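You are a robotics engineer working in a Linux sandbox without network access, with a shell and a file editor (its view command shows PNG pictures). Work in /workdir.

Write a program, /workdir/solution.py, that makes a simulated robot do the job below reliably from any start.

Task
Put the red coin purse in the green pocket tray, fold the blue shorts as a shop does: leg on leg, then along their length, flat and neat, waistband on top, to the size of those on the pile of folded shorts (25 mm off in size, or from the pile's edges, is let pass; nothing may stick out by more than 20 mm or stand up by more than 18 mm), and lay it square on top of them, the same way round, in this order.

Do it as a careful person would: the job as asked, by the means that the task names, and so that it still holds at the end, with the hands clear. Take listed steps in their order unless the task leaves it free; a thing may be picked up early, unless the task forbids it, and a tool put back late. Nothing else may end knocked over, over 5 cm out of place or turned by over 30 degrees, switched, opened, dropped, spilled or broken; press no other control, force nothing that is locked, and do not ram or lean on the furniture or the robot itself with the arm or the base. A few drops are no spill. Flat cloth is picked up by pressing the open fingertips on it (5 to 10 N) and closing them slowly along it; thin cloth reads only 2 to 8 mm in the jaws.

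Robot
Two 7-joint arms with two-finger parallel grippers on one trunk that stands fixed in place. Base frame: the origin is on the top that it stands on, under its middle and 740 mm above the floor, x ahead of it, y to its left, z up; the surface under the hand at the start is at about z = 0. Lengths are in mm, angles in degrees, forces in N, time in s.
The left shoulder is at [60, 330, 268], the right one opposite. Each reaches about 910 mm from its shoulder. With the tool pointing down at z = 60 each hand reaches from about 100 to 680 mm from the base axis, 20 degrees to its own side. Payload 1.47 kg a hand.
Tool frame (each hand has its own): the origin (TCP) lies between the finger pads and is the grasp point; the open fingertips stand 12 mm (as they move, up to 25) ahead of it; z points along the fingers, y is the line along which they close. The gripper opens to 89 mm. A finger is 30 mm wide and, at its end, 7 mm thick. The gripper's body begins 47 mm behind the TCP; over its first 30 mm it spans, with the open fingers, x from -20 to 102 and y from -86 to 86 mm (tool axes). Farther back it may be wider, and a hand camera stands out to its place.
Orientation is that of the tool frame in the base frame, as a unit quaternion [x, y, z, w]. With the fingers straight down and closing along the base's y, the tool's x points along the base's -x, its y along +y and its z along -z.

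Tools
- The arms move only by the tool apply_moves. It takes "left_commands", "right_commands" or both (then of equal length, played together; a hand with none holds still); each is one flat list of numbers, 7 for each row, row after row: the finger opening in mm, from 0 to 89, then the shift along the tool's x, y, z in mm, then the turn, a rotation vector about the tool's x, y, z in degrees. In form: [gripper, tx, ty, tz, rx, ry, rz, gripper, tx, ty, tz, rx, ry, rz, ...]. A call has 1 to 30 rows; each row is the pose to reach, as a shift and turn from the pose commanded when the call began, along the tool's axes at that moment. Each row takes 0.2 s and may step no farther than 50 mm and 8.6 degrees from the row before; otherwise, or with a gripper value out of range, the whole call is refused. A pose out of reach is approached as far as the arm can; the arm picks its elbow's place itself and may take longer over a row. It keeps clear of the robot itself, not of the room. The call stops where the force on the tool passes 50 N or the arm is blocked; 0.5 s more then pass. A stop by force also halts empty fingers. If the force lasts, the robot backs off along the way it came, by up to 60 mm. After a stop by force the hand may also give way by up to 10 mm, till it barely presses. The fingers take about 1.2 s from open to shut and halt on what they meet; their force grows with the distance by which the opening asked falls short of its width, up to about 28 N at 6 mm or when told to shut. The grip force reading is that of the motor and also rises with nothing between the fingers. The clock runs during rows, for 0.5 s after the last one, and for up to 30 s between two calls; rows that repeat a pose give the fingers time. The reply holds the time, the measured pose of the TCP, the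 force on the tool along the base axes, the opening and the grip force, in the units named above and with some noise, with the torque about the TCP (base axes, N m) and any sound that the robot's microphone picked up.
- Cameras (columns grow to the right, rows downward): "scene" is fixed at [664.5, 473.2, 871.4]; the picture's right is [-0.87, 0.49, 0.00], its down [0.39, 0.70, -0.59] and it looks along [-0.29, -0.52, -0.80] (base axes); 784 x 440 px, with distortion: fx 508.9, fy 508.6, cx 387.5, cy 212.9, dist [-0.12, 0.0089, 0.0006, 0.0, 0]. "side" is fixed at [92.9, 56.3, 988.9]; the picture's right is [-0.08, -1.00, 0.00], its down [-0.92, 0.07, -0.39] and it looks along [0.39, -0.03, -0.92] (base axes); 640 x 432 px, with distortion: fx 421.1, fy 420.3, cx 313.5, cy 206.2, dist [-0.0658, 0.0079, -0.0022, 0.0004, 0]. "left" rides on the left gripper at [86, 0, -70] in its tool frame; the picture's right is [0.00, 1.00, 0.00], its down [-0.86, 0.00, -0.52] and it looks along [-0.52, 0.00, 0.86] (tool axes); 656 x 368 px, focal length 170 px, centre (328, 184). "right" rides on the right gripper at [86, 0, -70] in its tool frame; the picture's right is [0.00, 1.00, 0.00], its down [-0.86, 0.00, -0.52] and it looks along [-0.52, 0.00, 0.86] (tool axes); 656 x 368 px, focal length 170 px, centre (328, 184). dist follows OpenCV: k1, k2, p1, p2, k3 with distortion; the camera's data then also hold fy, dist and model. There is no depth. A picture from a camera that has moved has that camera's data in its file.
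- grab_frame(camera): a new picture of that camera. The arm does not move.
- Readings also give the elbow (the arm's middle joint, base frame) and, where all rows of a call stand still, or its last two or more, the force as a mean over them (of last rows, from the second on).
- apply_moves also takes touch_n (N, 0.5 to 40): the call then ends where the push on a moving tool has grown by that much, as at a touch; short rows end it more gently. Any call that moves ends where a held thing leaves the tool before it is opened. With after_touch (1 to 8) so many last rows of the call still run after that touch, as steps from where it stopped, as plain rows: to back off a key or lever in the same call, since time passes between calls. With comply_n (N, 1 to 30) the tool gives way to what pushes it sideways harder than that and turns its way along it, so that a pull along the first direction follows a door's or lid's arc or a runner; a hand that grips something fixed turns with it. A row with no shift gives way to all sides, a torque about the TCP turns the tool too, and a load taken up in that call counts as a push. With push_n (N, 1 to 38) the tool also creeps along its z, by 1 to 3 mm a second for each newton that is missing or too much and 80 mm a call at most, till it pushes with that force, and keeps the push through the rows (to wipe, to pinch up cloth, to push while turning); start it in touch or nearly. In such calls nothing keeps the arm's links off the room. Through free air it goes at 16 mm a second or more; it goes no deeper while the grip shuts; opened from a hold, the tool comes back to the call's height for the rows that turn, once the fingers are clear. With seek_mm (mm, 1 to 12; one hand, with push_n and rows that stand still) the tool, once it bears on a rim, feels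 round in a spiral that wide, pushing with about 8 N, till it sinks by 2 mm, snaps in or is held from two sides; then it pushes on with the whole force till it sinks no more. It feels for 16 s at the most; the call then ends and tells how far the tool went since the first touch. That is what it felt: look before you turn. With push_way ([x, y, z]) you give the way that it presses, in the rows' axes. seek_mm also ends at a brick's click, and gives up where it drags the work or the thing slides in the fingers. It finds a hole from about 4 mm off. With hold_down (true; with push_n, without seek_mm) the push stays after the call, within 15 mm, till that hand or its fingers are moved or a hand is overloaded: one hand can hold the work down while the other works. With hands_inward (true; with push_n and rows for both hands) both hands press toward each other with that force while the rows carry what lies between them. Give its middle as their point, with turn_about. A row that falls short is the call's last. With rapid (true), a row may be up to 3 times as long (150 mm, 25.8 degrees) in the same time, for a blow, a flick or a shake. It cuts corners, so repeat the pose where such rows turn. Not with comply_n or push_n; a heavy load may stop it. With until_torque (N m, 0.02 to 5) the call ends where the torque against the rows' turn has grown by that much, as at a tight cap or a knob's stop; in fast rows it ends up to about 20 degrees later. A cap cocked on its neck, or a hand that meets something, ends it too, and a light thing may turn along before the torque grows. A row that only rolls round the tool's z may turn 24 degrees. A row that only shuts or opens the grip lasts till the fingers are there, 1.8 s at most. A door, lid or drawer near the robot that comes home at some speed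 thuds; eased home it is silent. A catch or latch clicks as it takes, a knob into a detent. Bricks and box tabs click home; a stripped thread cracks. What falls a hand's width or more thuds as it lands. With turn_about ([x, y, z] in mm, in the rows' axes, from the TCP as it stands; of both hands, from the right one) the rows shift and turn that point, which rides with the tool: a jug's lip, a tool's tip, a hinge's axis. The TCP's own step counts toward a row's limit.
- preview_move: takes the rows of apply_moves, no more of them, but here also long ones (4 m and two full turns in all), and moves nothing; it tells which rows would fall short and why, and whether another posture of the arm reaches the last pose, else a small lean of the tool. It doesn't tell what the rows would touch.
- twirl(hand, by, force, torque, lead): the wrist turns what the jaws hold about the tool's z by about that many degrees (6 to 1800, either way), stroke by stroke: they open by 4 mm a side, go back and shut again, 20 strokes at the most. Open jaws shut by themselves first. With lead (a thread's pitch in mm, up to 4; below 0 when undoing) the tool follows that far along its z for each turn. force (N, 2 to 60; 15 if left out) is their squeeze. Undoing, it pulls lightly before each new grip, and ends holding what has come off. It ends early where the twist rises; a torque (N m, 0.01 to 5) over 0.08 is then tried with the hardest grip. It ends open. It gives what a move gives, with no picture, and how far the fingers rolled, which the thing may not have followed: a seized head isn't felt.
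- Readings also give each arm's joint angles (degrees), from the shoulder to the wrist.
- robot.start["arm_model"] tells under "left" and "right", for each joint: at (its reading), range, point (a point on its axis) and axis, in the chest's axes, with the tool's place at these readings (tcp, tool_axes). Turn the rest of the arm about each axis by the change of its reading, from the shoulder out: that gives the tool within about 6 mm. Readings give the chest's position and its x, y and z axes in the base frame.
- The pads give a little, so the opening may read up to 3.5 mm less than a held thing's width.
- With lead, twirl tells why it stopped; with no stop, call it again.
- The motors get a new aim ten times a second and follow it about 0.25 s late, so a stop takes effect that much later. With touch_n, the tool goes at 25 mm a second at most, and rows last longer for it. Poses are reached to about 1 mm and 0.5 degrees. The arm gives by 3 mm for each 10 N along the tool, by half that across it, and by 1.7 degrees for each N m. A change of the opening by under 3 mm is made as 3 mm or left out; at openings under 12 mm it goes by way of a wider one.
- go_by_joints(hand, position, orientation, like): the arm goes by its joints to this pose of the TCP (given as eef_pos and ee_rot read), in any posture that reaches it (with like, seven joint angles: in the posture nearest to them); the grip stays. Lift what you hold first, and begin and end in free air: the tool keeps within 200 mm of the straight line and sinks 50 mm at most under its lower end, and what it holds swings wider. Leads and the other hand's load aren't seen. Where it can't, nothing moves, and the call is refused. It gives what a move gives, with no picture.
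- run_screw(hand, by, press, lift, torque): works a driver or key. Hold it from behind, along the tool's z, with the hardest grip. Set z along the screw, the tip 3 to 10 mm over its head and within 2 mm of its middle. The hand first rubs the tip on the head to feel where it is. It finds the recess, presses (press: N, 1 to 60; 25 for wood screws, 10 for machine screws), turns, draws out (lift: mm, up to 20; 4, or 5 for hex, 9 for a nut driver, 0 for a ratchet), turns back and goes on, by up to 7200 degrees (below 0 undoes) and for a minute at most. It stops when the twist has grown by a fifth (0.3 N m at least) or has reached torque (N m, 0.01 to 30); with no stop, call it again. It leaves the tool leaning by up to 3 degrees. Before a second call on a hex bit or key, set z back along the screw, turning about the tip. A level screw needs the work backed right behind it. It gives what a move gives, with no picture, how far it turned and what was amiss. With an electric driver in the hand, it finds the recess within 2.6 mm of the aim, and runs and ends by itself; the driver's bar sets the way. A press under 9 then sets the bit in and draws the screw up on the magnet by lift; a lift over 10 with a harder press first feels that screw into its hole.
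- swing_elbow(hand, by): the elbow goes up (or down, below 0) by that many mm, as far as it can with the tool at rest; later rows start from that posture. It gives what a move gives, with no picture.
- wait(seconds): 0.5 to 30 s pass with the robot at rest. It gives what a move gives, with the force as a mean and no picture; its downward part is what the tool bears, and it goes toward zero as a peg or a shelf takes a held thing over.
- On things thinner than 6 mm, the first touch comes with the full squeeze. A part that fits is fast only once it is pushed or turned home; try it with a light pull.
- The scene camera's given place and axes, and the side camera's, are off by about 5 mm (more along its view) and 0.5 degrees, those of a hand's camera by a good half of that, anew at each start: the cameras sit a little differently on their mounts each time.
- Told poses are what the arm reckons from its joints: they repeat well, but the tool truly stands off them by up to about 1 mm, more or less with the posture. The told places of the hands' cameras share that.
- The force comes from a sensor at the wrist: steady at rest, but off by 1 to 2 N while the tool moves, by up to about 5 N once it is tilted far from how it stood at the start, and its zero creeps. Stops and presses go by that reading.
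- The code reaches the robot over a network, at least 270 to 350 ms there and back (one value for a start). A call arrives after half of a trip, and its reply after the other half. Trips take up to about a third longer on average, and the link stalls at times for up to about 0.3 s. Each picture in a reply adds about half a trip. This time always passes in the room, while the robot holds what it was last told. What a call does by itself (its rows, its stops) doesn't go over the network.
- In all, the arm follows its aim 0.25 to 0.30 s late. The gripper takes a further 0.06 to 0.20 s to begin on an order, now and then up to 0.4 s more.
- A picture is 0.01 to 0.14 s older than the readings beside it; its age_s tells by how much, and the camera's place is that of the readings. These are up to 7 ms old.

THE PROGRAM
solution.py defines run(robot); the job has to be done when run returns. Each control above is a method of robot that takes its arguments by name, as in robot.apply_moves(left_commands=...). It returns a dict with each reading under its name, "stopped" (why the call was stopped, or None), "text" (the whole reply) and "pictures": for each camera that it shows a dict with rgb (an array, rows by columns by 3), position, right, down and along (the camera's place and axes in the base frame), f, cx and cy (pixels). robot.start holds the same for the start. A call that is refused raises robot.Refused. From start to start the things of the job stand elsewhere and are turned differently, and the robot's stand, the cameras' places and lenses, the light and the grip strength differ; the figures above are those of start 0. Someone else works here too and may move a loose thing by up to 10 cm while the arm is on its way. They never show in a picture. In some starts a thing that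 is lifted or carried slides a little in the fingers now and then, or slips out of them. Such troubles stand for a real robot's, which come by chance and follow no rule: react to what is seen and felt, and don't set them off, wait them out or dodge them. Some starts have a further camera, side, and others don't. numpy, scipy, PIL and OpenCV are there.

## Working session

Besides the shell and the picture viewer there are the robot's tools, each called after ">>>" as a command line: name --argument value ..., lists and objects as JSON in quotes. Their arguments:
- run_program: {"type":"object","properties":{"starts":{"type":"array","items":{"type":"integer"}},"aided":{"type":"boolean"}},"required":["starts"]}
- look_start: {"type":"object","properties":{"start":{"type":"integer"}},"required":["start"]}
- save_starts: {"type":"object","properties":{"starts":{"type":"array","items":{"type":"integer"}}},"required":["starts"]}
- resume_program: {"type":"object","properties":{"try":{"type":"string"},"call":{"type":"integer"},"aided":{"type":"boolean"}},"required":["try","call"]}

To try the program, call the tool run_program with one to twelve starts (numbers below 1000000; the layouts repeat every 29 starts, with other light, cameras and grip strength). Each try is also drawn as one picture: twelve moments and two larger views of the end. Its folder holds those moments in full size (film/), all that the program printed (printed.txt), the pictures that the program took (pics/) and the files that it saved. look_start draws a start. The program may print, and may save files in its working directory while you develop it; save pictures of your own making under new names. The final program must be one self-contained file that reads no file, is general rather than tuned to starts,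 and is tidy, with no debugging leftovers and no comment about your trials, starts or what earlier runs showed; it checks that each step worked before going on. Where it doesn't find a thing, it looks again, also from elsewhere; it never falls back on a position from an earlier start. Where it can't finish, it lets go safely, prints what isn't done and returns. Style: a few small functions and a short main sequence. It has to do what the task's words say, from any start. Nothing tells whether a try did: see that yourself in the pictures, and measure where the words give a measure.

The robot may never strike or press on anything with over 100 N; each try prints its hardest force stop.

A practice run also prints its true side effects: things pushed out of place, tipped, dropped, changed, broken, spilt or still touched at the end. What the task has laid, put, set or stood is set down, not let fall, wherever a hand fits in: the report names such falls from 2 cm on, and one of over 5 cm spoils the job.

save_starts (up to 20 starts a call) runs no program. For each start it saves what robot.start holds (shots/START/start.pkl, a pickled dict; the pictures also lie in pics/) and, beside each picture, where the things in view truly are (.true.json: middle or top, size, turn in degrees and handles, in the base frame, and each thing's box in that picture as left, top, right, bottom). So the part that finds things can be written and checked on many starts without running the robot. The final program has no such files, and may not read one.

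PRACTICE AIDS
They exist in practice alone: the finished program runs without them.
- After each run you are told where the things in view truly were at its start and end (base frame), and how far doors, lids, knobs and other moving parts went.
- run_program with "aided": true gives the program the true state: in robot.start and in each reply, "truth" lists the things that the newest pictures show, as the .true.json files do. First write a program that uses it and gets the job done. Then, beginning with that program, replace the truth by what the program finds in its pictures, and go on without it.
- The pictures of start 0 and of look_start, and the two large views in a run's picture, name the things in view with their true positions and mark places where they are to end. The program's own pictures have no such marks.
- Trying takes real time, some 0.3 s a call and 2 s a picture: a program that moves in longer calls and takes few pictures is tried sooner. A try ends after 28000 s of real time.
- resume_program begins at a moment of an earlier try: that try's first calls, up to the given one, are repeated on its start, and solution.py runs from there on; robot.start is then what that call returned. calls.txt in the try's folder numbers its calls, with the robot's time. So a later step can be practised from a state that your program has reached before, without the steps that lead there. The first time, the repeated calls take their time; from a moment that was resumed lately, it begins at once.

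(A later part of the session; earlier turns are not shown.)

```bash
cd /workdir/src; cat a_base.py b_find.py
```

```text
"""Puts the purse in the tray, folds the shorts as a shop does and lays them on the pile.

Lengths are in mm, angles in degrees and places in the base frame.
"""
from collections import namedtuple
from contextlib import suppress
from copy import copy
from itertools import product

import cv2
import numpy as np
from scipy import ndimage, stats
from scipy.spatial.transform import Rotation

HANDS = ("left", "right")
OTHER = {"left": "right", "right": "left"}
SIDE = {"left": 1, "right": -1}
UP = np.array([0.0, 0.0, 1.0])
OPEN, SHUT = 89, 0
TIP = 24                                  # shut fingertips, ahead of the TCP
CAMERA = np.array([86.0, 0.0, -70.0])     # hand camera in the tool frame
CAMERA_LEAN = 31                          # angle between its view and the fingers

Pose = namedtuple("Pose", "at rot grip", defaults=(None, None, None))   # None: as before
Blob = namedtuple("Blob", "at size yaw outline whole")                  # yaw of the long side


class Trouble(Exception):
    """A step did not work."""


# ---------------------------------------------------------------- geometry

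def vec(*xyz):
    return np.array(xyz, float)


def norm(v):
    return np.linalg.norm(v, axis=-1)


def flat(v):
    return v * [1, 1, 0]


def toward(yaw):
    return vec(np.cos(np.radians(yaw)), np.sin(np.radians(yaw)), 0)


def heading(v):
    return float(np.degrees(np.arctan2(v[1], v[0])))


def wrap(angle, period=360):
    return (angle + period / 2) % period - period / 2


def spin(axis, angle):
    return Rotation.from_rotvec(np.asarray(axis, float) * angle, degrees=True)


def tool(yaw, tilt=0, roll=0):
    """Fingers leaning from straight down toward yaw; unrolled, the camera is ahead of them."""
    return spin(UP, yaw) * spin([0, 1, 0], -tilt) * spin([1, 0, 0], 180) * spin(UP, roll)


# ---------------------------------------------------------------- motion

class Arm:
    """Kinematics of one arm, for choosing poses and postures that it can reach."""

    def __init__(self, start, hand):
        model = {key: np.array(value) for key, value in start["arm_model"][hand].items()}
        self.zero, self.axes, self.tool_axes = model["at"], model["axis"], model["tool_axes"].T
        self.low, self.high = model["range"].T
        self.points = model["point"] + start["chest position"]
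        self.tcp = model["tcp"] + start["chest position"]
        self.shoulder, self.side = self.points[0], SIDE[hand]

    def forward(self, angles):
        rot, shift = np.tile(np.eye(3), (len(angles), 1, 1)), np.zeros((len(angles), 3))
        joints, axes = [], []
        for point, axis, turn in zip(self.points, self.axes, (angles - self.zero).T):
            joints.append(rot @ point + shift)
            axes.append(rot @ axis)
            rot = rot @ Rotation.from_rotvec(np.outer(turn, axis), degrees=True).as_matrix()
            shift = joints[-1] - rot @ point
        return rot @ self.tcp + shift, rot @ self.tool_axes, np.stack(joints, 1), np.stack(axes, 1)

    def solve(self, angles, at, rot):
        """Joint angles near the given ones for each pose, and how badly each one fits."""
        ease = vec(1, 1, 0.5, 1, 1, 1, 2)
        for _ in range(35):
            tcp, now, joints, axes = self.forward(angles)
            twist = Rotation.from_matrix(rot @ now.transpose(0, 2, 1)).as_rotvec()
            error = np.hstack([(at - tcp) / 300, twist])
            jac = np.dstack([np.cross(axes, tcp[:, None] - joints) / 300, axes]) * ease[:, None]
            pull = np.linalg.solve(jac.transpose(0, 2, 1) @ jac + 3e-3 * np.eye(6), error[..., None])
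            step = ease * (jac @ pull)[..., 0]
            step /= np.maximum(1, 2.5 * np.abs(step).max(1, keepdims=True))
            angles = np.clip(angles + np.degrees(step), self.low, self.high)
        return angles, 5000 * np.maximum(norm(error) - 0.005, 0) + self.strain(angles, at, rot, joints)

    def strain(self, angles, at, rot, joints):
        """A cost that grows near joint limits, the table, the arms' feet and the trunk."""
        elbow, wrist = joints[:, 3], joints[:, 5]
        parts = np.stack([elbow, (elbow + wrist) / 2, wrist, joints[:, 6],
                          at + rot @ vec(0, 0, -130), at + rot @ vec(50, 0, -90)], 1)
        cost = 2 * np.maximum(80 - parts[..., 2], 0).max(1)
        for foot, top, room in ((self.shoulder, 280, 150), (self.shoulder * [1, -1, 1], 600, 180),
                                (vec(0, 0, 0), 1000, 140)):
            gap = np.hypot(norm(flat(parts - foot)), np.maximum(parts[..., 2] - top, 0))
            cost += np.maximum(room - gap, 0).max(1)
        slack = np.minimum(angles - self.low, self.high - angles)
        cost += np.maximum(vec(15, 35, 15, 8, 25, 15, 20) - slack, 0).sum(1)
        cost += np.clip(25 - angles[:, 5], 0, 40)     # a straight or back-bent wrist
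        return cost + 0.05 * np.abs(angles[:, 2] + 15 * self.side) + 0.02 * np.abs(angles[:, 4])

    def rate(self, ways):
        """For lists of poses, all equally long: the cost of each and its best first posture."""
        seeds = []
        for way in ways:
            bearing = self.axes[0, 2] * heading(way[0].at - way[0].rot.apply([0, 0, 250]) - self.shoulder)
            seeds += [[bearing - 0.6 * upper, -30, upper, 120, fore, 60, 0]
                      for upper in (-45, 0, 45) for fore in (-90, 0, 90)]
        angles, worst, first = np.array(seeds), 0, None
        for poses in zip(*ways):
            angles, cost = self.solve(angles, np.repeat([p.at for p in poses], 9, 0),
                                      np.repeat([p.rot.as_matrix() for p in poses], 9, 0))
            worst, first = np.maximum(worst, cost), angles if first is None else first
        best = worst.reshape(-1, 9).argmin(1) + 9 * np.arange(len(ways))
        return worst[best], first[best]


def between(a, b, share):
    turn = Rotation.from_rotvec((a.rot.inv() * b.rot).as_rotvec() * share)
    return Pose(a.at + share * (b.at - a.at), a.rot * turn, a.grip + share * (b.grip - a.grip))


def smoothed(path, rows):
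    """The path as a running mean, which keeps hanging cloth from swinging."""
    padded = path[:1] * (rows - 1) + path + path[-1:] * (rows - 1)
    spans = [padded[i:i + rows] for i in range(len(path) + rows - 1)]
    return [Pose(np.mean([p.at for p in span], 0), Rotation.concatenate([p.rot for p in span]).mean(),
                 span[-1].grip) for span in spans]


class Rig:
    """The robot, moved by poses in the base frame."""

    def __init__(self, robot):
        self.robot, self.state = robot, robot.start
        self.arms = {hand: Arm(robot.start, hand) for hand in HANDS}
        self.grips = dict.fromkeys(HANDS, OPEN)
        self.casts = {hand: View(robot.start["pictures"][hand]).colour_cast() for hand in HANDS}

    def pose(self, hand):
        return Pose(vec(*self.state[hand + "_eef_pos"]), Rotation.from_quat(self.state[hand + "_ee_rot"]),
                    self.grips[hand])

    def fingertips(self, hand):
        return self.pose(hand).at + self.pose(hand).rot.apply(TIP * UP)

    def opening(self, hand):
        return self.state[hand + "_opening"]

    def distance(self, hand, place):
        return norm(flat(place - self.arms[hand].shoulder))

    def bearing(self, hand, place):
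        return heading(place - self.arms[hand].shoulder)

    def view(self, camera, picture):
        return View(picture, self.casts[camera], self.opening(camera)) if camera in HANDS else View(picture)

    def picture(self, camera):
        return self.view(camera, self.robot.grab_frame(camera=camera)["pictures"][camera])

    def wait(self, seconds):
        self.state = self.robot.wait(seconds=seconds)

    def raise_elbows(self):
        for hand in HANDS:
            try:
                self.state = self.robot.swing_elbow(hand=hand, by=200)
            except self.robot.Refused:
                continue

    def rows(self, hand, poses):
        here = self.pose(hand)
        rows = [[np.clip(here.grip if p.grip is None else p.grip, SHUT, OPEN), *here.rot.inv().apply(p.at - here.at),
                 *(here.rot.inv() * p.rot).as_rotvec(degrees=True)] for p in poses]
        return {hand + "_commands": np.round(rows, 3).ravel().tolist()}

    def reaches(self, hand, poses):
        return f"{hand} hand would fall short" not in self.robot.preview_move(**self.rows(hand, poses))["text"]

    def paths(self, stages, step):
        """Rows for each hand, such that the hands reach each stage together."""
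        paths = {hand: [self.pose(hand)] for hand in stages[0]}
        for stage in stages:
            legs = [(path, path[-1], Pose(*(old if new is None else new for old, new in zip(path[-1], stage[hand]))))
                    for hand, path in paths.items()]
            rows = 1 + int(max(max(norm(b.at - a.at) / step, np.degrees((a.rot.inv() * b.rot).magnitude()) / 8)
                               for _, a, b in legs))
            for path, a, b in legs:
                path += [between(a, b, (row + 1) / rows) for row in range(rows)]
        return paths

    def move_both(self, stages, step=45, calm=1, slack=20, **feel):
        """Goes through stages, each with a pose for each hand; tells whether a touch ended the move."""
        paths = {hand: smoothed(path, calm)[1:] for hand, path in self.paths(stages, step).items()}
        while any(paths.values()):
            commands, aims = {}, {}
            for hand, path in paths.items():
                part, paths[hand] = path[:30], path[30:]
                commands.update(self.rows(hand, part))
                aims[hand], self.grips[hand] = part[-1].at, part[-1].grip
            self.state = self.robot.apply_moves(**commands, **feel)
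            stop = self.state["stopped"]
            if stop and "touch_n" in feel and "force" in stop:
                return True
            if stop or ("push_n" not in feel and max(norm(self.pose(h).at - aims[h]) for h in aims) > slack):
                raise Trouble(stop or "a hand could not reach its place")
        return False

    def move(self, hand, *poses, **how):
        return self.move_both([{hand: pose} for pose in poses], **how)

    def travel(self, hand, ways, costs=0, detour=True):
        """Goes by the joints to the start of the easiest of these ways, and returns that way."""
        strain, postures = self.arms[hand].rate(ways)
        for i in [i for i in np.argsort(strain + costs) if strain[i] < 70][:9]:
            first, *rest = ways[i]
            try:
                self.state = self.robot.go_by_joints(hand=hand, position=first.at.tolist(),
                                                     orientation=first.rot.as_quat().tolist(),
                                                     like=postures[i].tolist())
            except self.robot.Refused:
                continue
            if norm(self.pose(hand).at - first.at) < 10 and (not rest or self.reaches(hand, rest)):
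                return ways[i]
        if not detour:
            raise Trouble(f"the {hand} arm found no way")
        self.park(hand)
        return self.travel(hand, ways, costs, False)

    def around(self, hand, bearing, distance, height):
        return flat(self.arms[hand].shoulder) + distance * toward(bearing) + height * UP

    def park(self, hand, yaw=10):
        at = self.around(hand, yaw * SIDE[hand], 330, 430)
        if norm(self.pose(hand).at - at) > 20:
            self.travel(hand, [[Pose(at, tool(yaw * SIDE[hand], tilt))] for tilt in (35, 20)], [0, 20], False)

    def look(self, hand, place, height):
        """A picture from the hand's camera, taken as squarely above the place as it can be."""
        ways, costs, bearing = [], [], self.bearing(hand, place)
        for turn in (0, -45, 45, -90, 90):
            for back in (-80, 0, 80, 180):
                rot = tool(bearing + turn, CAMERA_LEAN - 8 + np.degrees(np.arctan2(back, height)))
                ways.append([Pose(place - back * toward(bearing + turn) + height * UP - rot.apply(CAMERA), rot)])
                costs.append(abs(turn) / 15 + abs(back) / 8)
        self.travel(hand, ways, costs)
        return self.picture(hand)


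# ---------------------------------------------------------------- seeing

class View:
    """A picture with its camera's data. Colours are logarithms of red and blue over green."""

    def __init__(self, picture, cast=(0, 0), opening=None):
        self.rgb, self.at = picture["rgb"], vec(*picture["position"])
        self.axes = np.array([picture[name] for name in ("right", "down", "along")], float)
        self.focal = vec(picture["f"], picture.get("fy", picture["f"]))
        self.centre = vec(picture["cx"], picture["cy"])
        self.bend = (0, 0) if picture.get("dist") is None else picture["dist"][:2]
        red, self.light, blue = cv2.split(np.log(cv2.GaussianBlur(self.rgb.astype(np.float32), (0, 0), 0.8) + 6))
        self.red, self.blue = red - self.light - cast[0], blue - self.light - cast[1]
        self.sight = np.ones_like(red)
        if opening is not None:
            self.hide_gripper(opening / 2)

    def colour_cast(self):
        """How far the gripper's white housing, at the foot of the picture, is off its usual warm tint."""
        tint = vec(*(np.median(layer[-22:, 200:-200]) for layer in (self.red, self.blue)))
        return (tint - np.clip(tint, [0.1, -0.22], [0.22, -0.05])).tolist()

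    def hide_gripper(self, gap):
        tip, rot = TIP - 11 * (2 * gap / OPEN) ** 2, spin([0, 1, 0], CAMERA_LEAN)
        finger = [(x, y, z) for x in (-17, 17) for y, z in ((gap - 1, tip), (gap + 9, tip), (gap + 18, -22),
                                                            (gap + 26, -45), (gap - 3, -45))]
        for side in (-1, 1):
            up, right, along = rot.apply(np.multiply(finger, [1, side, 1]) - CAMERA).T
            shadow = self.centre + self.focal * np.column_stack([right, -up]) / along[:, None]
            cv2.fillConvexPoly(self.sight, cv2.convexHull(shadow.astype(np.int32)), 0)
        self.sight[int(0.88 * len(self.sight)):] = 0

    def pixels(self, points):
        seen = (points - self.at) @ self.axes.T
        xy = seen[..., :2] / np.maximum(seen[..., 2:], 1e-3)
        square = np.minimum((xy ** 2).sum(-1, keepdims=True), 1.6)
        return self.centre + self.focal * xy * (1 + square * (self.bend[0] + square * self.bend[1]))

    def sample(self, layer, points, outside=-1):
        where = np.clip(self.pixels(points), -9, 9999).astype(np.float32)
        return cv2.remap(layer, where, None, cv2.INTER_LINEAR, borderValue=outside)

    def match(self, colour):
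        """Above zero where the picture shows this colour: one of three by name, or a beige by its warmth."""
        if colour == "red":
            return np.minimum(self.red + self.blue - 0.28, self.red - 0.35)
        if colour == "green":
            return np.minimum(-0.25 - self.red - self.blue, -self.red)
        if colour == "blue":
            return np.minimum(self.blue - 0.06, 0.1 - self.red)
        return np.minimum(0.13 - np.abs(self.red - self.blue - colour), self.light - 4.3)

    def like(self, place):
        """Above zero where the picture shows the colour that it has at this place."""
        red, blue = (layer - np.median(self.sample(layer, grid(place, 80, 4))) for layer in (self.red, self.blue))
        return ndimage.grey_opening(0.05 - cv2.GaussianBlur(np.hypot(red, 0.7 * blue), (0, 0), 0.8), 3)

    def shows(self, match, points):
        return (self.sample(match, points) > 0) & (self.sample(self.sight, points) > 0.5)

    def covers(self, points, margin=4):
        inner = ndimage.minimum_filter(self.sight, 2 * margin + 1, mode="constant")
        return self.sample(inner, np.reshape(points, (1, -1, 3))).min() > 0.5


def grid(middle, reach, cell, first=(1, 0, 0), second=(0, 1, 0)):
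    """Points of a square patch of a plane, rows along the first axis."""
    steps = np.arange(-reach, reach + cell / 2, cell)
    return middle + steps[:, None, None] * vec(*first) + steps[None, :, None] * vec(*second)


def outlines(mask, points, bridge=3):
    """Outlines of the patches in a mask over a grid, as points in space, largest first."""
    mask = cv2.morphologyEx(mask.astype(np.uint8), cv2.MORPH_CLOSE,
                            cv2.getStructuringElement(cv2.MORPH_ELLIPSE, (bridge, bridge)))
    found = cv2.findContours(mask, cv2.RETR_EXTERNAL, cv2.CHAIN_APPROX_NONE)[0]
    return [points[c[:, 0, 1], c[:, 0, 0]] for c in sorted(found, key=cv2.contourArea, reverse=True) if len(c) > 12]


def blobs(view, match, points):
    """Patches of one colour on a level grid, each with its smallest rectangle."""
    cell, found = norm(points[0, 1] - points[0, 0]), []
    for outline in outlines(view.shows(match, points), points, 2 * int(6 / cell) + 1):
        (x, y), size, yaw = cv2.minAreaRect(outline[:, :2].astype(np.float32))
        if min(size) > 20:
            found.append(Blob(vec(x, y, outline[0, 2]), vec(max(size), min(size)), yaw + 90 * (size[0] < size[1]),
                              outline, view.covers(outline)))
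    return found


Thing = namedtuple("Thing", "name colours height least most")   # bounds of length and width
PURSE = Thing("purse", ("red",), 17, (60, 32), (125, 85))
TRAY = Thing("tray", ("green",), 19, (110, 80), (200, 160))
HEAP = Thing("shorts", ("blue",), 30, (150, 100), (800, 700))
PILE = Thing("pile", (0.34, 0.26, 0.42, 0.5, 0.18), 38, (240, 200), (420, 380))


def sightings(view, thing, match, points):
    return [b for b in blobs(view, match, points) if (b.size > thing.least).all() and (b.size < thing.most).all()]


def locate(views, thing):
    """The rough place on which most views agree, or None."""
    table, best, place = grid(vec(350, 0, thing.height), 900, 4), 0.5, None
    for view, colour in product(views, thing.colours):
        for blob in sightings(view, thing, view.match(colour), table):
            patch = grid(blob.at, blob.size[1] / 4, 4)
            votes = sum(((v.sample(v.sight, patch) > 0.5) * ((v.sample(v.match(colour), patch) > 0) - 0.3)).mean()
                        for v in views) + 0.2 * blob.whole
            if votes > best and blob.at[0] > -50:
                best, place = votes, blob.at
    return place


def search(rig, thing):
    """Looks over the table from the parked hands, turning them further each time."""
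    for yaw in (10, 45, -15):
        for hand in HANDS:
            rig.park(hand, yaw)
        place = locate([rig.picture(camera) for camera in rig.robot.start["pictures"]], thing)
        if place is not None:
            return place
    raise Trouble(f"the {thing.name} could not be found")


def measure(view, thing, near):
    """The thing as this view shows it near the given place, or None."""
    near = flat(near) + thing.height * UP
    match = view.like(near) if thing is PILE else view.match(thing.colours[0])
    return min(sightings(view, thing, match, grid(near, 300, 1)), key=lambda blob: norm(blob.at - near), default=None)


def inspect(rig, hand, thing, near, height):
    """Measures the thing from right above it; returns the measure and the view."""
    for _ in range(4):
        view = rig.look(hand, near, height)
        blob = measure(view, thing, near)
        if blob and blob.whole and norm(flat(blob.at - near)) < 0.25 * height:
            return blob, view
        near, height = blob.at if blob else search(rig, thing), height + 30
    raise Trouble(f"the {thing.name} could not be measured")


def edge(points):
    """Middle, direction and waviness of the line through these points."""
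    middle = points.mean(0)
    _, spread, axes = np.linalg.svd(points - middle, full_matrices=False)
    return middle, axes[0] * np.sign(axes[0] @ (points[-1] - points[0])), spread[1] / np.sqrt(len(points))


class Pile:
    """The pile's own frame: from its middle, x points away from the waistband, y to the left and z up from its top."""

    def __init__(self, blob):
        def hollow(yaw):      # the waist is narrower than the legs, which leaves one corner empty
            off = spin(UP, -yaw).apply(blob.outline - blob.at)
            return norm(off - [off[:, 0].min(), off[:, 1].max(), 0]).min()

        self.outline = blob.outline
        self.at, self.yaw = blob.at, max(wrap(blob.yaw + np.arange(0, 360, 90)), key=hollow)
        x, y, _ = self.local(blob.outline).T
        far, right = (x > 90) & (np.abs(y) < 100), (y < -90) & (np.abs(x) < 110)
        self.yaw += np.degrees(stats.theilslopes(y[right], x[right])[0] - stats.theilslopes(x[far], y[far])[0]) / 2
        off = self.local(blob.outline)
        self.at, self.size = self.place(*(off.max(0) + off.min(0)) / 2), np.ptp(off, axis=0)

    def place(self, x, y, z):
        return self.at + spin(UP, self.yaw).apply([x, y, z])

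    def local(self, points):
        return spin(UP, -self.yaw).apply(points - self.at)

    def moved(self, shift):
        twin = copy(self)
        twin.at = self.place(*shift)
        return twin


# ---------------------------------------------------------------- purse

def grip_ways(rig, hand, purse, tray):
    """Ways over purse and tray that close across the purse and lay it along the tray."""
    ways, costs = [], []
    for yaw, end, lean in product(purse.yaw + vec(0, 180), tray.yaw + np.arange(0, 360, 90), (0, 10, 20, -12)):
        if abs(wrap(end - yaw)) < 100:
            rot = spin(toward(rig.bearing(hand, purse.at) + 90), lean) * tool(yaw)
            ways.append([Pose(flat(at) + height * UP, turned) for at, turned in
                         ((purse.at, rot), (tray.at, spin(UP, end - yaw) * rot)) for height in (130, 26 + abs(lean) / 3)])
            costs.append(abs(wrap(end - yaw)) / 30 + abs(wrap(end - tray.yaw, 180)) / 15 + 2 * abs(lean))
    return ways, costs


def pick_purse(rig, hand, purse, tray):
    """Takes the purse, following it if it has moved; returns the way on to the tray."""
    for _ in range(3):
        way = rig.travel(hand, *grip_ways(rig, hand, purse, tray))
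        seen = measure(rig.picture(hand), PURSE, purse.at)
        if seen and seen.whole and norm(seen.at - purse.at) < 28 and abs(wrap(seen.yaw - purse.yaw, 180)) < 12:
            grip_at = way[1].at + 0.8 * (seen.at - purse.at)
            rig.move(hand, Pose(grip_at + 25 * UP, grip=82))
            if not rig.move(hand, Pose(grip_at), step=5, touch_n=6) or rig.pose(hand).at[2] < grip_at[2] + 5:
                rig.move(hand, Pose(grip=SHUT))
                if 0.7 * purse.size[1] < rig.opening(hand) < 1.2 * purse.size[1]:
                    return way
            rig.move(hand, Pose(grip=OPEN), way[0])
        purse = inspect(rig, hand, PURSE, seen.at if seen else purse.at, 260)[0]
    raise Trouble("the purse could not be taken")


def lies_in(blob, tray, slack=0):
    off = spin(UP, -tray.yaw).apply(blob.outline - tray.at)
    return (np.abs(off[:, :2]) < tray.size / 2 + slack).all()


def carry_purse(rig, hand, tray, rot, pile_at):
    """Carries the purse low and round the pile to the tray; if the tray has moved, it goes back to where it lay."""
    lifted = Pose(rig.pose(hand).at + 40 * UP, rig.pose(hand).rot, SHUT)
    way = [between(lifted, Pose(flat(tray.at) + lifted.at * UP, rot, SHUT), share) for share in np.linspace(0, 1, 6)]
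    for i in range(1, 5):
        out = flat(way[i].at - pile_at)
        way[i] = way[i]._replace(at=way[i].at + out * max(290 / norm(out) - 1, 0))
    rig.move(hand, lifted, step=15)
    blocked = rig.move(hand, *way[1:], step=20, touch_n=8)
    view = rig.picture(hand)
    seen = blobs(view, view.match("green"), grid(tray.at, 130, 1))
    if blocked or not seen or not lies_in(seen[0], tray, 16):
        passed = np.argmin([norm(pose.at - rig.pose(hand).at) for pose in way])
        rig.move(hand, *way[max(passed - 1, 0)::-1], step=20)


def stow_purse(rig, purse_at, tray_at, pile_at):
    """Puts the purse in the tray and looks that it lies there; returns the tray."""
    hand = min(HANDS, key=lambda h: sum(abs(rig.distance(h, at) - 430) ** 3 for at in (purse_at, tray_at)))
    rig.park(OTHER[hand])
    for _ in range(6):
        tray, view = inspect(rig, hand, TRAY, tray_at, 280)
        purse, tray_at = measure(view, PURSE, tray.at), tray.at
        if purse and lies_in(purse, tray):
            return tray
        try:
            purse = inspect(rig, hand, PURSE, purse.at if purse else purse_at, 260)[0]
            carry_purse(rig, hand, tray, pick_purse(rig, hand, purse, tray)[2].rot, pile_at)
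        except Trouble as trouble:
            print("Trying the purse again:", trouble)
        set_down(rig, hand)
    raise Trouble("the purse does not lie in the tray")


def set_down(rig, hand):
    """Lowers what the hand holds till it touches, lets go and rises."""
    def at_height(height, grip=None):
        return Pose(flat(rig.pose(hand).at) + height * UP, grip=grip)

    rig.wait(0.5)
    if rig.grips[hand] == SHUT and rig.opening(hand) > 1.5:
        rig.move(hand, at_height(20), step=4, touch_n=3)
    rig.move(hand, Pose(grip=min(OPEN, rig.opening(hand) + 16)))
    rig.move(hand, at_height(110), at_height(170, OPEN))
```

```bash
cd /workdir/src; cat c_corner.py d_hang.py e_band.py
```

```text
# ---------------------------------------------------------------- finding the waist

Corner = namedtuple("Corner", "at before after flaw")   # its two edges as unit vectors


def meeting(lines):
    """The point nearest to lines given as point and direction, and its distance from each."""
    across = [np.eye(3) - np.outer(way, way) / (way @ way) for _, way in lines]
    at = np.linalg.lstsq(sum(across), sum(m @ p for m, (p, _) in zip(across, lines)), rcond=None)[0]
    return at, np.array([norm(m @ (at - p)) for m, (p, _) in zip(across, lines)])


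def corners(outline, arm):
    """Corners that jut from an outline; flaw is least for sharp square ones with straight edges."""
    outline = ndimage.gaussian_filter1d(outline, 1.5, axis=0, mode="wrap")
    run = np.cumsum(norm(outline - np.roll(outline, 1, 0)))
    line = np.stack([np.interp(np.arange(run[-1]), run, c, period=run[-1]) for c in outline.T], 1)
    inside = np.cross(line - line[0], np.roll(line, -1, 0) - line[0]).sum(0)
    into, out = line - np.roll(line, arm // 2, 0), np.roll(line, -(arm // 2), 0) - line
    bend = np.degrees(np.arctan2(np.cross(into, out) @ inside / (norm(inside) + 1e-9), (into * out).sum(1)))
    found = []
    for i in np.flatnonzero((bend > 35) & (bend == ndimage.maximum_filter1d(bend, arm, mode="wrap"))):
        a, b = (edge(line[(i + way * np.arange(4, arm)) % len(line)]) for way in (-1, 1))
        blunt = norm(meeting([a[:2], b[:2]])[0] - line[i])
        angle = np.degrees(np.arccos(np.clip(a[1] @ b[1], -1, 1)))
        found.append(Corner(line[i], a[1], b[1], blunt + 2 * (a[2] + b[2]) + abs(angle - 92) / 8))
    return sorted(found, key=lambda corner: corner.flaw)


def cloth_outline(view, points):
    """The outline of the shorts on a grid, in a list that is empty if they don't show."""
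    return outlines(view.shows(view.match("blue"), points), points)[:1]


def lying_corners(view, near):
    return [corner for outline in cloth_outline(view, grid(flat(near) + 10 * UP, 400, 1))
            for corner in corners(outline, 28) if view.covers(corner.at, 7)]


def free_run(view, corner, along, across):
    """How far the edge 'along' of a lying corner runs before other cloth crosses it."""
    beside = corner + np.arange(120)[:, None, None] * along - np.arange(6, 14)[:, None] * across
    return np.append((view.sample(view.match("blue"), beside) > 0).mean(1) > 0.5, True).argmax()


def pinch_pose(place, rot, gap):
    """The pose in which the lowest part of the fingertips meets this place."""
    return Pose(place - rot.apply([-15 * np.clip(5 * rot.apply([1, 0, 0])[2], -1, 1), 0, TIP]), rot, gap)


def pinch(rig, hand):
    """Presses the open fingertips on the cloth just below them and closes them along it."""
    rig.move(hand, Pose(rig.pose(hand).at - 30 * UP), step=5, touch_n=4)
    rig.move(hand, Pose(), Pose(grip=rig.grips[hand] / 2), Pose(grip=SHUT), push_n=7)


def holds(rig, hand, layers=1):
    return rig.grips[hand] == SHUT and rig.opening(hand) > 0.3 + 1.1 * layers


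def stroke_ways(corner, seam, band, trial):
    """Ways on which one fingertip strokes inward over a corner, so that its side seam rolls out to the edge."""
    inward = np.cross(seam, UP) * np.sign(np.cross(seam, UP) @ band)
    ways, costs = [], []
    for turn, tilt in product((0, 22, -22, 40, -40), (44, 30, 15, 0, -15, -28, -42)[trial:]):
        rot = tool(heading(seam) + turn, tilt, 180 * (tilt < 0))
        finger = rot.apply([0, 0.5, 0]) * np.sign(rot.apply([0, 1, 0]) @ inward)
        ways.append([pinch_pose(flat(corner) + 11 * seam + reach * inward - gap * finger + height * UP, rot, gap)
                     for reach, height, gap in ((20, 110, 16), (-14, 50, 16), (-14, 14, 16), (10, 13, 40), (46, 10, 44))])
        costs.append(abs(turn) / 2 + (44 - tilt) / 3)
    return ways, costs


def pick_corner(rig, hand, corner, ways, costs):
    """Pinches up a waist corner by its side seam, if it still lies there."""
    rig.move(hand, Pose(grip=16))
    above, near, *stroke = rig.travel(hand, ways, costs)
    rig.move(hand, Pose(grip=80))
    if not any(norm(c.at - corner) < 15 for c in lying_corners(rig.picture(hand), corner)):
        return False
    rig.move(hand, Pose(grip=above.grip))
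    rig.move(hand, near, Pose(), slack=40)
    rig.move(hand, stroke[0], Pose(), *stroke[1:], step=5)
    pinch(rig, hand)
    rig.move(hand, Pose(stroke[-1].at + 50 * UP), Pose(), calm=3)
    if not holds(rig, hand):
        rig.move(hand, Pose(stroke[1].at), Pose(grip=40), Pose(), Pose(above.at), Pose(grip=OPEN), step=20)
    return holds(rig, hand)


def lift_shorts(rig, heap_at):
    """Takes the shorts from their heap by a waist corner; returns the hand and which way round it holds them."""
    hand = min(HANDS, key=lambda h: rig.distance(h, heap_at) + 100 * SIDE[h])
    rig.park(OTHER[hand])
    for trial in range(4):
        heap, view = inspect(rig, hand, HEAP, heap_at, 380)
        heap_at, rough = heap.at, lying_corners(view, heap.at)[0]
        view = rig.look(hand, rough.at, 270)
        corner = min(lying_corners(view, rough.at), key=lambda c: c.flaw + norm(c.at - rough.at) / 20)
        band, seam = min((corner.before, corner.after), (corner.after, corner.before),
                         key=lambda edges: free_run(view, corner.at, *edges))
        ways, costs = stroke_ways(corner.at, seam, band, trial)
        try:
            if norm(corner.at - rough.at) < 25 and pick_corner(rig, hand, corner.at, ways, costs):
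                return hand, np.sign(rig.pose(hand).rot.apply([1, 0, 0]) @ seam)
        except Trouble as trouble:
            print("Trying the corner again:", trouble)
            set_down(rig, hand)
    raise Trouble("no corner of the shorts could be taken")


# ---------------------------------------------------------------- hanging cloth

WAIST = 374                # from fingertips at one end of the waistband to its other end
DROP = 360                 # how far down that end hangs


def hang_pose(hand, sense, turn=0):
    """Holds the shorts up in front, turned so far from where the waistband juts toward the other arm."""
    side = SIDE[hand]
    yaw = np.clip(0.8 * turn, -38, 50)
    return Pose(vec(480 - max(yaw, 0) / 2, 85 * side, 725), tool(yaw - 28 * side, 55, yaw - turn - 90 * side * sense))


def hang(rig, hand, sense):
    """Lifts the shorts clear of the table, then turns them and brings them to the front."""
    here, side = rig.pose(hand), SIDE[hand]
    bearing, distance = rig.bearing(hand, here.at), max(330, rig.distance(hand, here.at))
    roll = np.clip(wrap(bearing - heading(here.rot.apply([0, 1, 0])) - 90), -150, 150)
    rig.move(hand, Pose(rig.around(hand, bearing, min(distance, 560), 450)), calm=4)
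    tops = [[Pose(rig.around(hand, bearing, min(distance, 460) + out, height), tool(bearing, 55, roll))]
            for out, height in ((0, 725), (-30, 700), (20, 660), (-30, 600))]
    top = rig.travel(hand, tops, [0, 5, 10, 15], False)[0].at
    steps = np.linspace([*top[:2], 725, bearing, roll], [*hang_pose(hand, sense).at, -28 * side, -90 * side * sense], 6)
    rig.move(hand, *[Pose(step[:3], tool(step[3], 55, step[4])) for step in steps], calm=16)


def band_evidence(view, top, tips):
    """For each place, how well the line from the top down to it follows the waistband's light edges."""
    def along(layer, points, blur):
        return cv2.GaussianBlur(np.mean([view.sample(layer, p, 0) for p in points], 0), (0, 0), blur)

    blue = cv2.GaussianBlur(view.match("blue"), (0, 0), 1.2) > 0
    ridge = view.light - np.maximum(np.roll(view.light, 3, 1), np.roll(view.light, -3, 1))
    ridge, air = np.clip(ridge - 0.05, 0, 0.25) * blue * view.sight, ~blue * view.sight * (view.light > 3.4)
    line = np.linspace(top + 0.72 * (tips - top), top + 0.97 * (tips - top), 12)
    beyond = [top + 1.05 * (tips - top), line[-3] + 22 * flat(tips - top) / (norm(flat(tips - top))[..., None] + 1)]
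    return np.sqrt(0.002 + along(ridge, line, 4)) - 0.15 * along(air, line, 2) + 0.04 * along(air, beyond, 3)


def side_view(hand, place, aside):
    """A pose from which the hand's camera sees the place at this angle off straight ahead."""
    rot = tool(-SIDE[hand] * (20 + 0.6 * aside), 88)
    return Pose(place - 275 * toward(-SIDE[hand] * aside) + 100 * UP - rot.apply(CAMERA), rot, OPEN)


def find_tip(rig, hand):
    """The likeliest place of the hanging waistband's free end, seen from several sides, and its evidence."""
    top, asides, evidence = rig.fingertips(OTHER[hand]), range(138, 60, -18), 0
    off = grid(vec(0, 0, 0), 150, 2)
    tips = top + off - np.sqrt(WAIST ** 2 - norm(off) ** 2)[..., None] * UP
    for aside in asides if -SIDE[hand] * heading(top - rig.pose(hand).at) > 100 else reversed(asides):
        rig.move(hand, side_view(hand, top - DROP * UP, aside))
        evidence += band_evidence(rig.picture(hand), top, tips) / len(asides)
    facing = np.degrees(np.arctan2(SIDE[hand] * off[..., 1], -off[..., 0]))
    evidence *= (np.abs(norm(off) - 98) < 48) & (np.abs(facing - 78) < 58)
    return tips.reshape(-1, 3)[evidence.argmax()], evidence.max()


def turn_hanging(rig, hand, sense, turn, goal):
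    """Turns the hanging shorts as near to the goal as the wrist allows; returns their new turn."""
    way = -SIDE[hand] * sense
    goal = way * np.clip(way * goal, -70, 130)
    if abs(goal - turn) > 1:
        rig.move(hand, *[hang_pose(hand, sense, t) for t in np.linspace(turn, goal, 4)[1:]], calm=16)
    return goal


def present_tip(rig, hand, sense, turn, likely):
    """Turns the hanging shorts till this hand can meet the waistband's free end head on."""
    holder, side, goal = OTHER[hand], SIDE[hand], likely
    for trial, (enough, further) in enumerate(zip((0.145, 0.125, 0.125, 0.125, 0.1, 0.1), (60, 120, -55, 0, 60, 0))):
        turn, goal = turn_hanging(rig, holder, sense, turn, goal), likely + further
        rig.wait(5)
        tip, evidence = find_tip(rig, hand)
        yaw = heading(rig.fingertips(holder) - tip)
        log("EST",turn,yaw,float(evidence*1000),spin(UP,-yaw).apply(cloth()[2]-tip)) #dev
        if evidence > enough:
            if 35 < -side * yaw < 88 + 15 * trial:
                return tip, yaw, turn
            goal = turn + 1.3 * wrap(-65 * side - yaw)
    raise Trouble("the waistband's free end was not seen")


def take_free_corner(rig, hand, sense):
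    """Takes the other end of the waistband of the shorts that hang by one corner, and no other cloth with it."""
    turn = 0
    for depth in (6, -4, 12):
        tip, yaw, turn = present_tip(rig, hand, sense, turn, turn or 30 - 30 * SIDE[hand] * sense)
        before = Pose(tip - 80 * toward(yaw) + 16 * UP, tool(yaw, 65), 76)
        rig.move(hand, Pose(tip - 140 * toward((yaw + heading(tip - rig.pose(hand).at)) / 2)), before)
        rig.move(hand, Pose(before.at + (80 + depth) * toward(yaw)), step=30)
        rig.move(hand, Pose(grip=SHUT))
        rel(rig,'GRIP',hand,2) #dev
        if holds(rig, hand) and rig.opening(hand) < 5.5:
            turn_hanging(rig, OTHER[hand], sense, turn, np.clip(turn, -70, 70))
            return
        rig.move(hand, Pose(grip=76))
        rig.move(hand, before)
    raise Trouble("the second corner of the waistband could not be taken")


# ---------------------------------------------------------------- leg on leg

SPOT = vec(238, 4, 0)      # bare table between the arms
INSET = 40                 # from the waistband's edge to the right hand's pinch
SPAN = 168                 # along the waistband, from its middle to a hand at its end


def lay_band(rig, yaw, rolls):
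    """Lays the shorts down, hems first, so that the stretched waistband comes to lie on the free spot."""
    def spread(ahead, height, lean, half=SPAN):
        return {hand: Pose(SPOT + spin(UP, yaw).apply([ahead, half * side, height]),
                           tool(yaw + (lean - 110) * side, lean, rolls[hand])) for hand, side in SIDE.items()}

    rig.move_both([spread(240, 580, 45, 155), spread(310, 540, 50, 160)], step=35, calm=6)
    rig.move_both([spread(250, 330, 30), spread(40, 60, 0), spread(0, 34, 0)], step=30, calm=3)
    rig.move_both([dict.fromkeys(HANDS, Pose(grip=40)), spread(3, 40, 0, 186), spread(8, 130, 0, 186)])


def smooth_out(rig, yaw, tray):
    """Strokes one leg outward, away from the tray: a ruck next to the centre seam would skew the fold."""
    def beside(hand, ahead, out, height):
        return Pose(SPOT + spin(UP, yaw).apply([ahead, out * SIDE[hand], height]))

    hand = "left" if norm(beside("left", 140, 170, 0).at - tray.at) > 125 else "right"
    rig.move(hand, beside(hand, 140, 170, 130), beside(hand, 140, 170, 85))
    if rig.move(hand, beside(hand, 140, 170, 20), step=5, touch_n=2):
        rig.move(hand, beside(hand, 110, 250, rig.pose(hand).at[2]), step=15)
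    rig.move(hand, Pose(flat(rig.pose(hand).at) + 150 * UP))


def band_middle(view, yaw):
    """Where the centre seam meets the edge of the lying waistband, and the heading of the legs."""
    for outline in cloth_outline(view, grid(SPOT + 6 * UP, 330, 1)):
        off = spin(UP, -yaw).apply(outline - SPOT)
        near = outline[(off[:, 0] < 60) & (np.abs(off[:, 1]) < 100)]
        if len(near) > 150:
            middle, along, _ = edge(near)
            along *= np.sign(along[1])
            inward = np.cross(along, UP)
            rim = outline[(outline - middle) @ inward < 40]
            middle = flat(rim[np.abs(rim @ along - ((rim @ along).max() + (rim @ along).min()) / 2).argmin()])
            light = view.sample(view.light, grid(middle + 85 * inward + 8 * UP, 35, 1, inward, along))[10:60]
            groove = np.clip(np.minimum(light[:, :-10], light[:, 10:]) - light[:, 5:-5], 0, 0.12)
            seam = ndimage.gaussian_filter1d(groove.mean(0), 3)
            log('SEAM',float(seam.max()*100),seam.argmax()-30,np.ptp(rim @ along)) #dev
            if np.ptp(rim @ along) > 2 * SPAN:
                return middle + (seam.argmax() - 30) * along, heading(inward)
    raise Trouble("the waistband does not lie straight")


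def take_middle(rig, yaw, in_the_way):
    """Pinches a crease along the centre seam and keeps hold of the waistband, which then folds leg on leg when lifted."""
    def pinch_seam(ahead):
        pose = pinch_pose(middle + ahead * toward(yaw) + 18 * UP, tool(yaw + 0.4), 86)
        rig.move("right", pose._replace(at=pose.at + 60 * UP), pose)
        pic(rig,'pin','right') #dev
        pinch(rig, "right")

    rig.move_both([{"right": Pose(SPOT + vec(-10, 25, 180), tool(yaw - 5, 8), 60),
                    "left": Pose(vec(400, 280, 260), tool(-40, 30), OPEN)}])
    middle, yaw = band_middle(rig.picture("right"), yaw)
    log('BAND',middle,yaw,spin(UP,-yaw).apply(cloth()[2:]-middle)) #dev
    taken = spin(UP, -yaw).apply(in_the_way - middle)
    room = np.min(taken[np.abs(taken[:, 1]) < 60, 0], initial=175) - 25
    log('PRE',room) #dev
    if room > 100:
        pinch_seam(room)
        at = rig.pose("right").at
        rig.move("right", Pose(at + 10 * UP), Pose(grip=50), Pose(), Pose(), Pose(at + 60 * UP))
    pinch_seam(INSET)
    if not holds(rig, "right", 3):
        raise Trouble("the middle of the waistband could not be taken")


def join_ends(rig):
    """Hangs the shorts by the waistband's middle and runs the left hand down both its halves to their ends."""
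    def fork(back, below, grip=None):
        return Pose(top.at + top.rot.apply([-back, 0, below]), tool(-95, 54), grip)

    top = Pose(vec(430, -60, 610), tool(-95, -22))
    rig.travel("left", [[fork(back, 60), fork(140, 110), fork(40, SPAN)] for back in (220, 180)])
    rig.move("right", Pose(SPOT + vec(60, -15, 170)), Pose(vec(380, -20, 400), tool(-30)), top, calm=6)
    rig.move("left", fork(140, 110, OPEN))
    rig.wait(3)
    pic(rig,'tent','left'); log('TENT',top.rot.inv().apply(cloth()[2:]-top.at),rig.opening('right')) #dev
    rig.move("left", fork(39, 110), fork(39, 110, 18), Pose())
    rig.move("left", fork(42, SPAN - 4), Pose(grip=SHUT), step=10)
    if not (holds(rig, "left", 3) and holds(rig, "right", 3)):
        raise Trouble("the ends of the waistband could not be joined")
```

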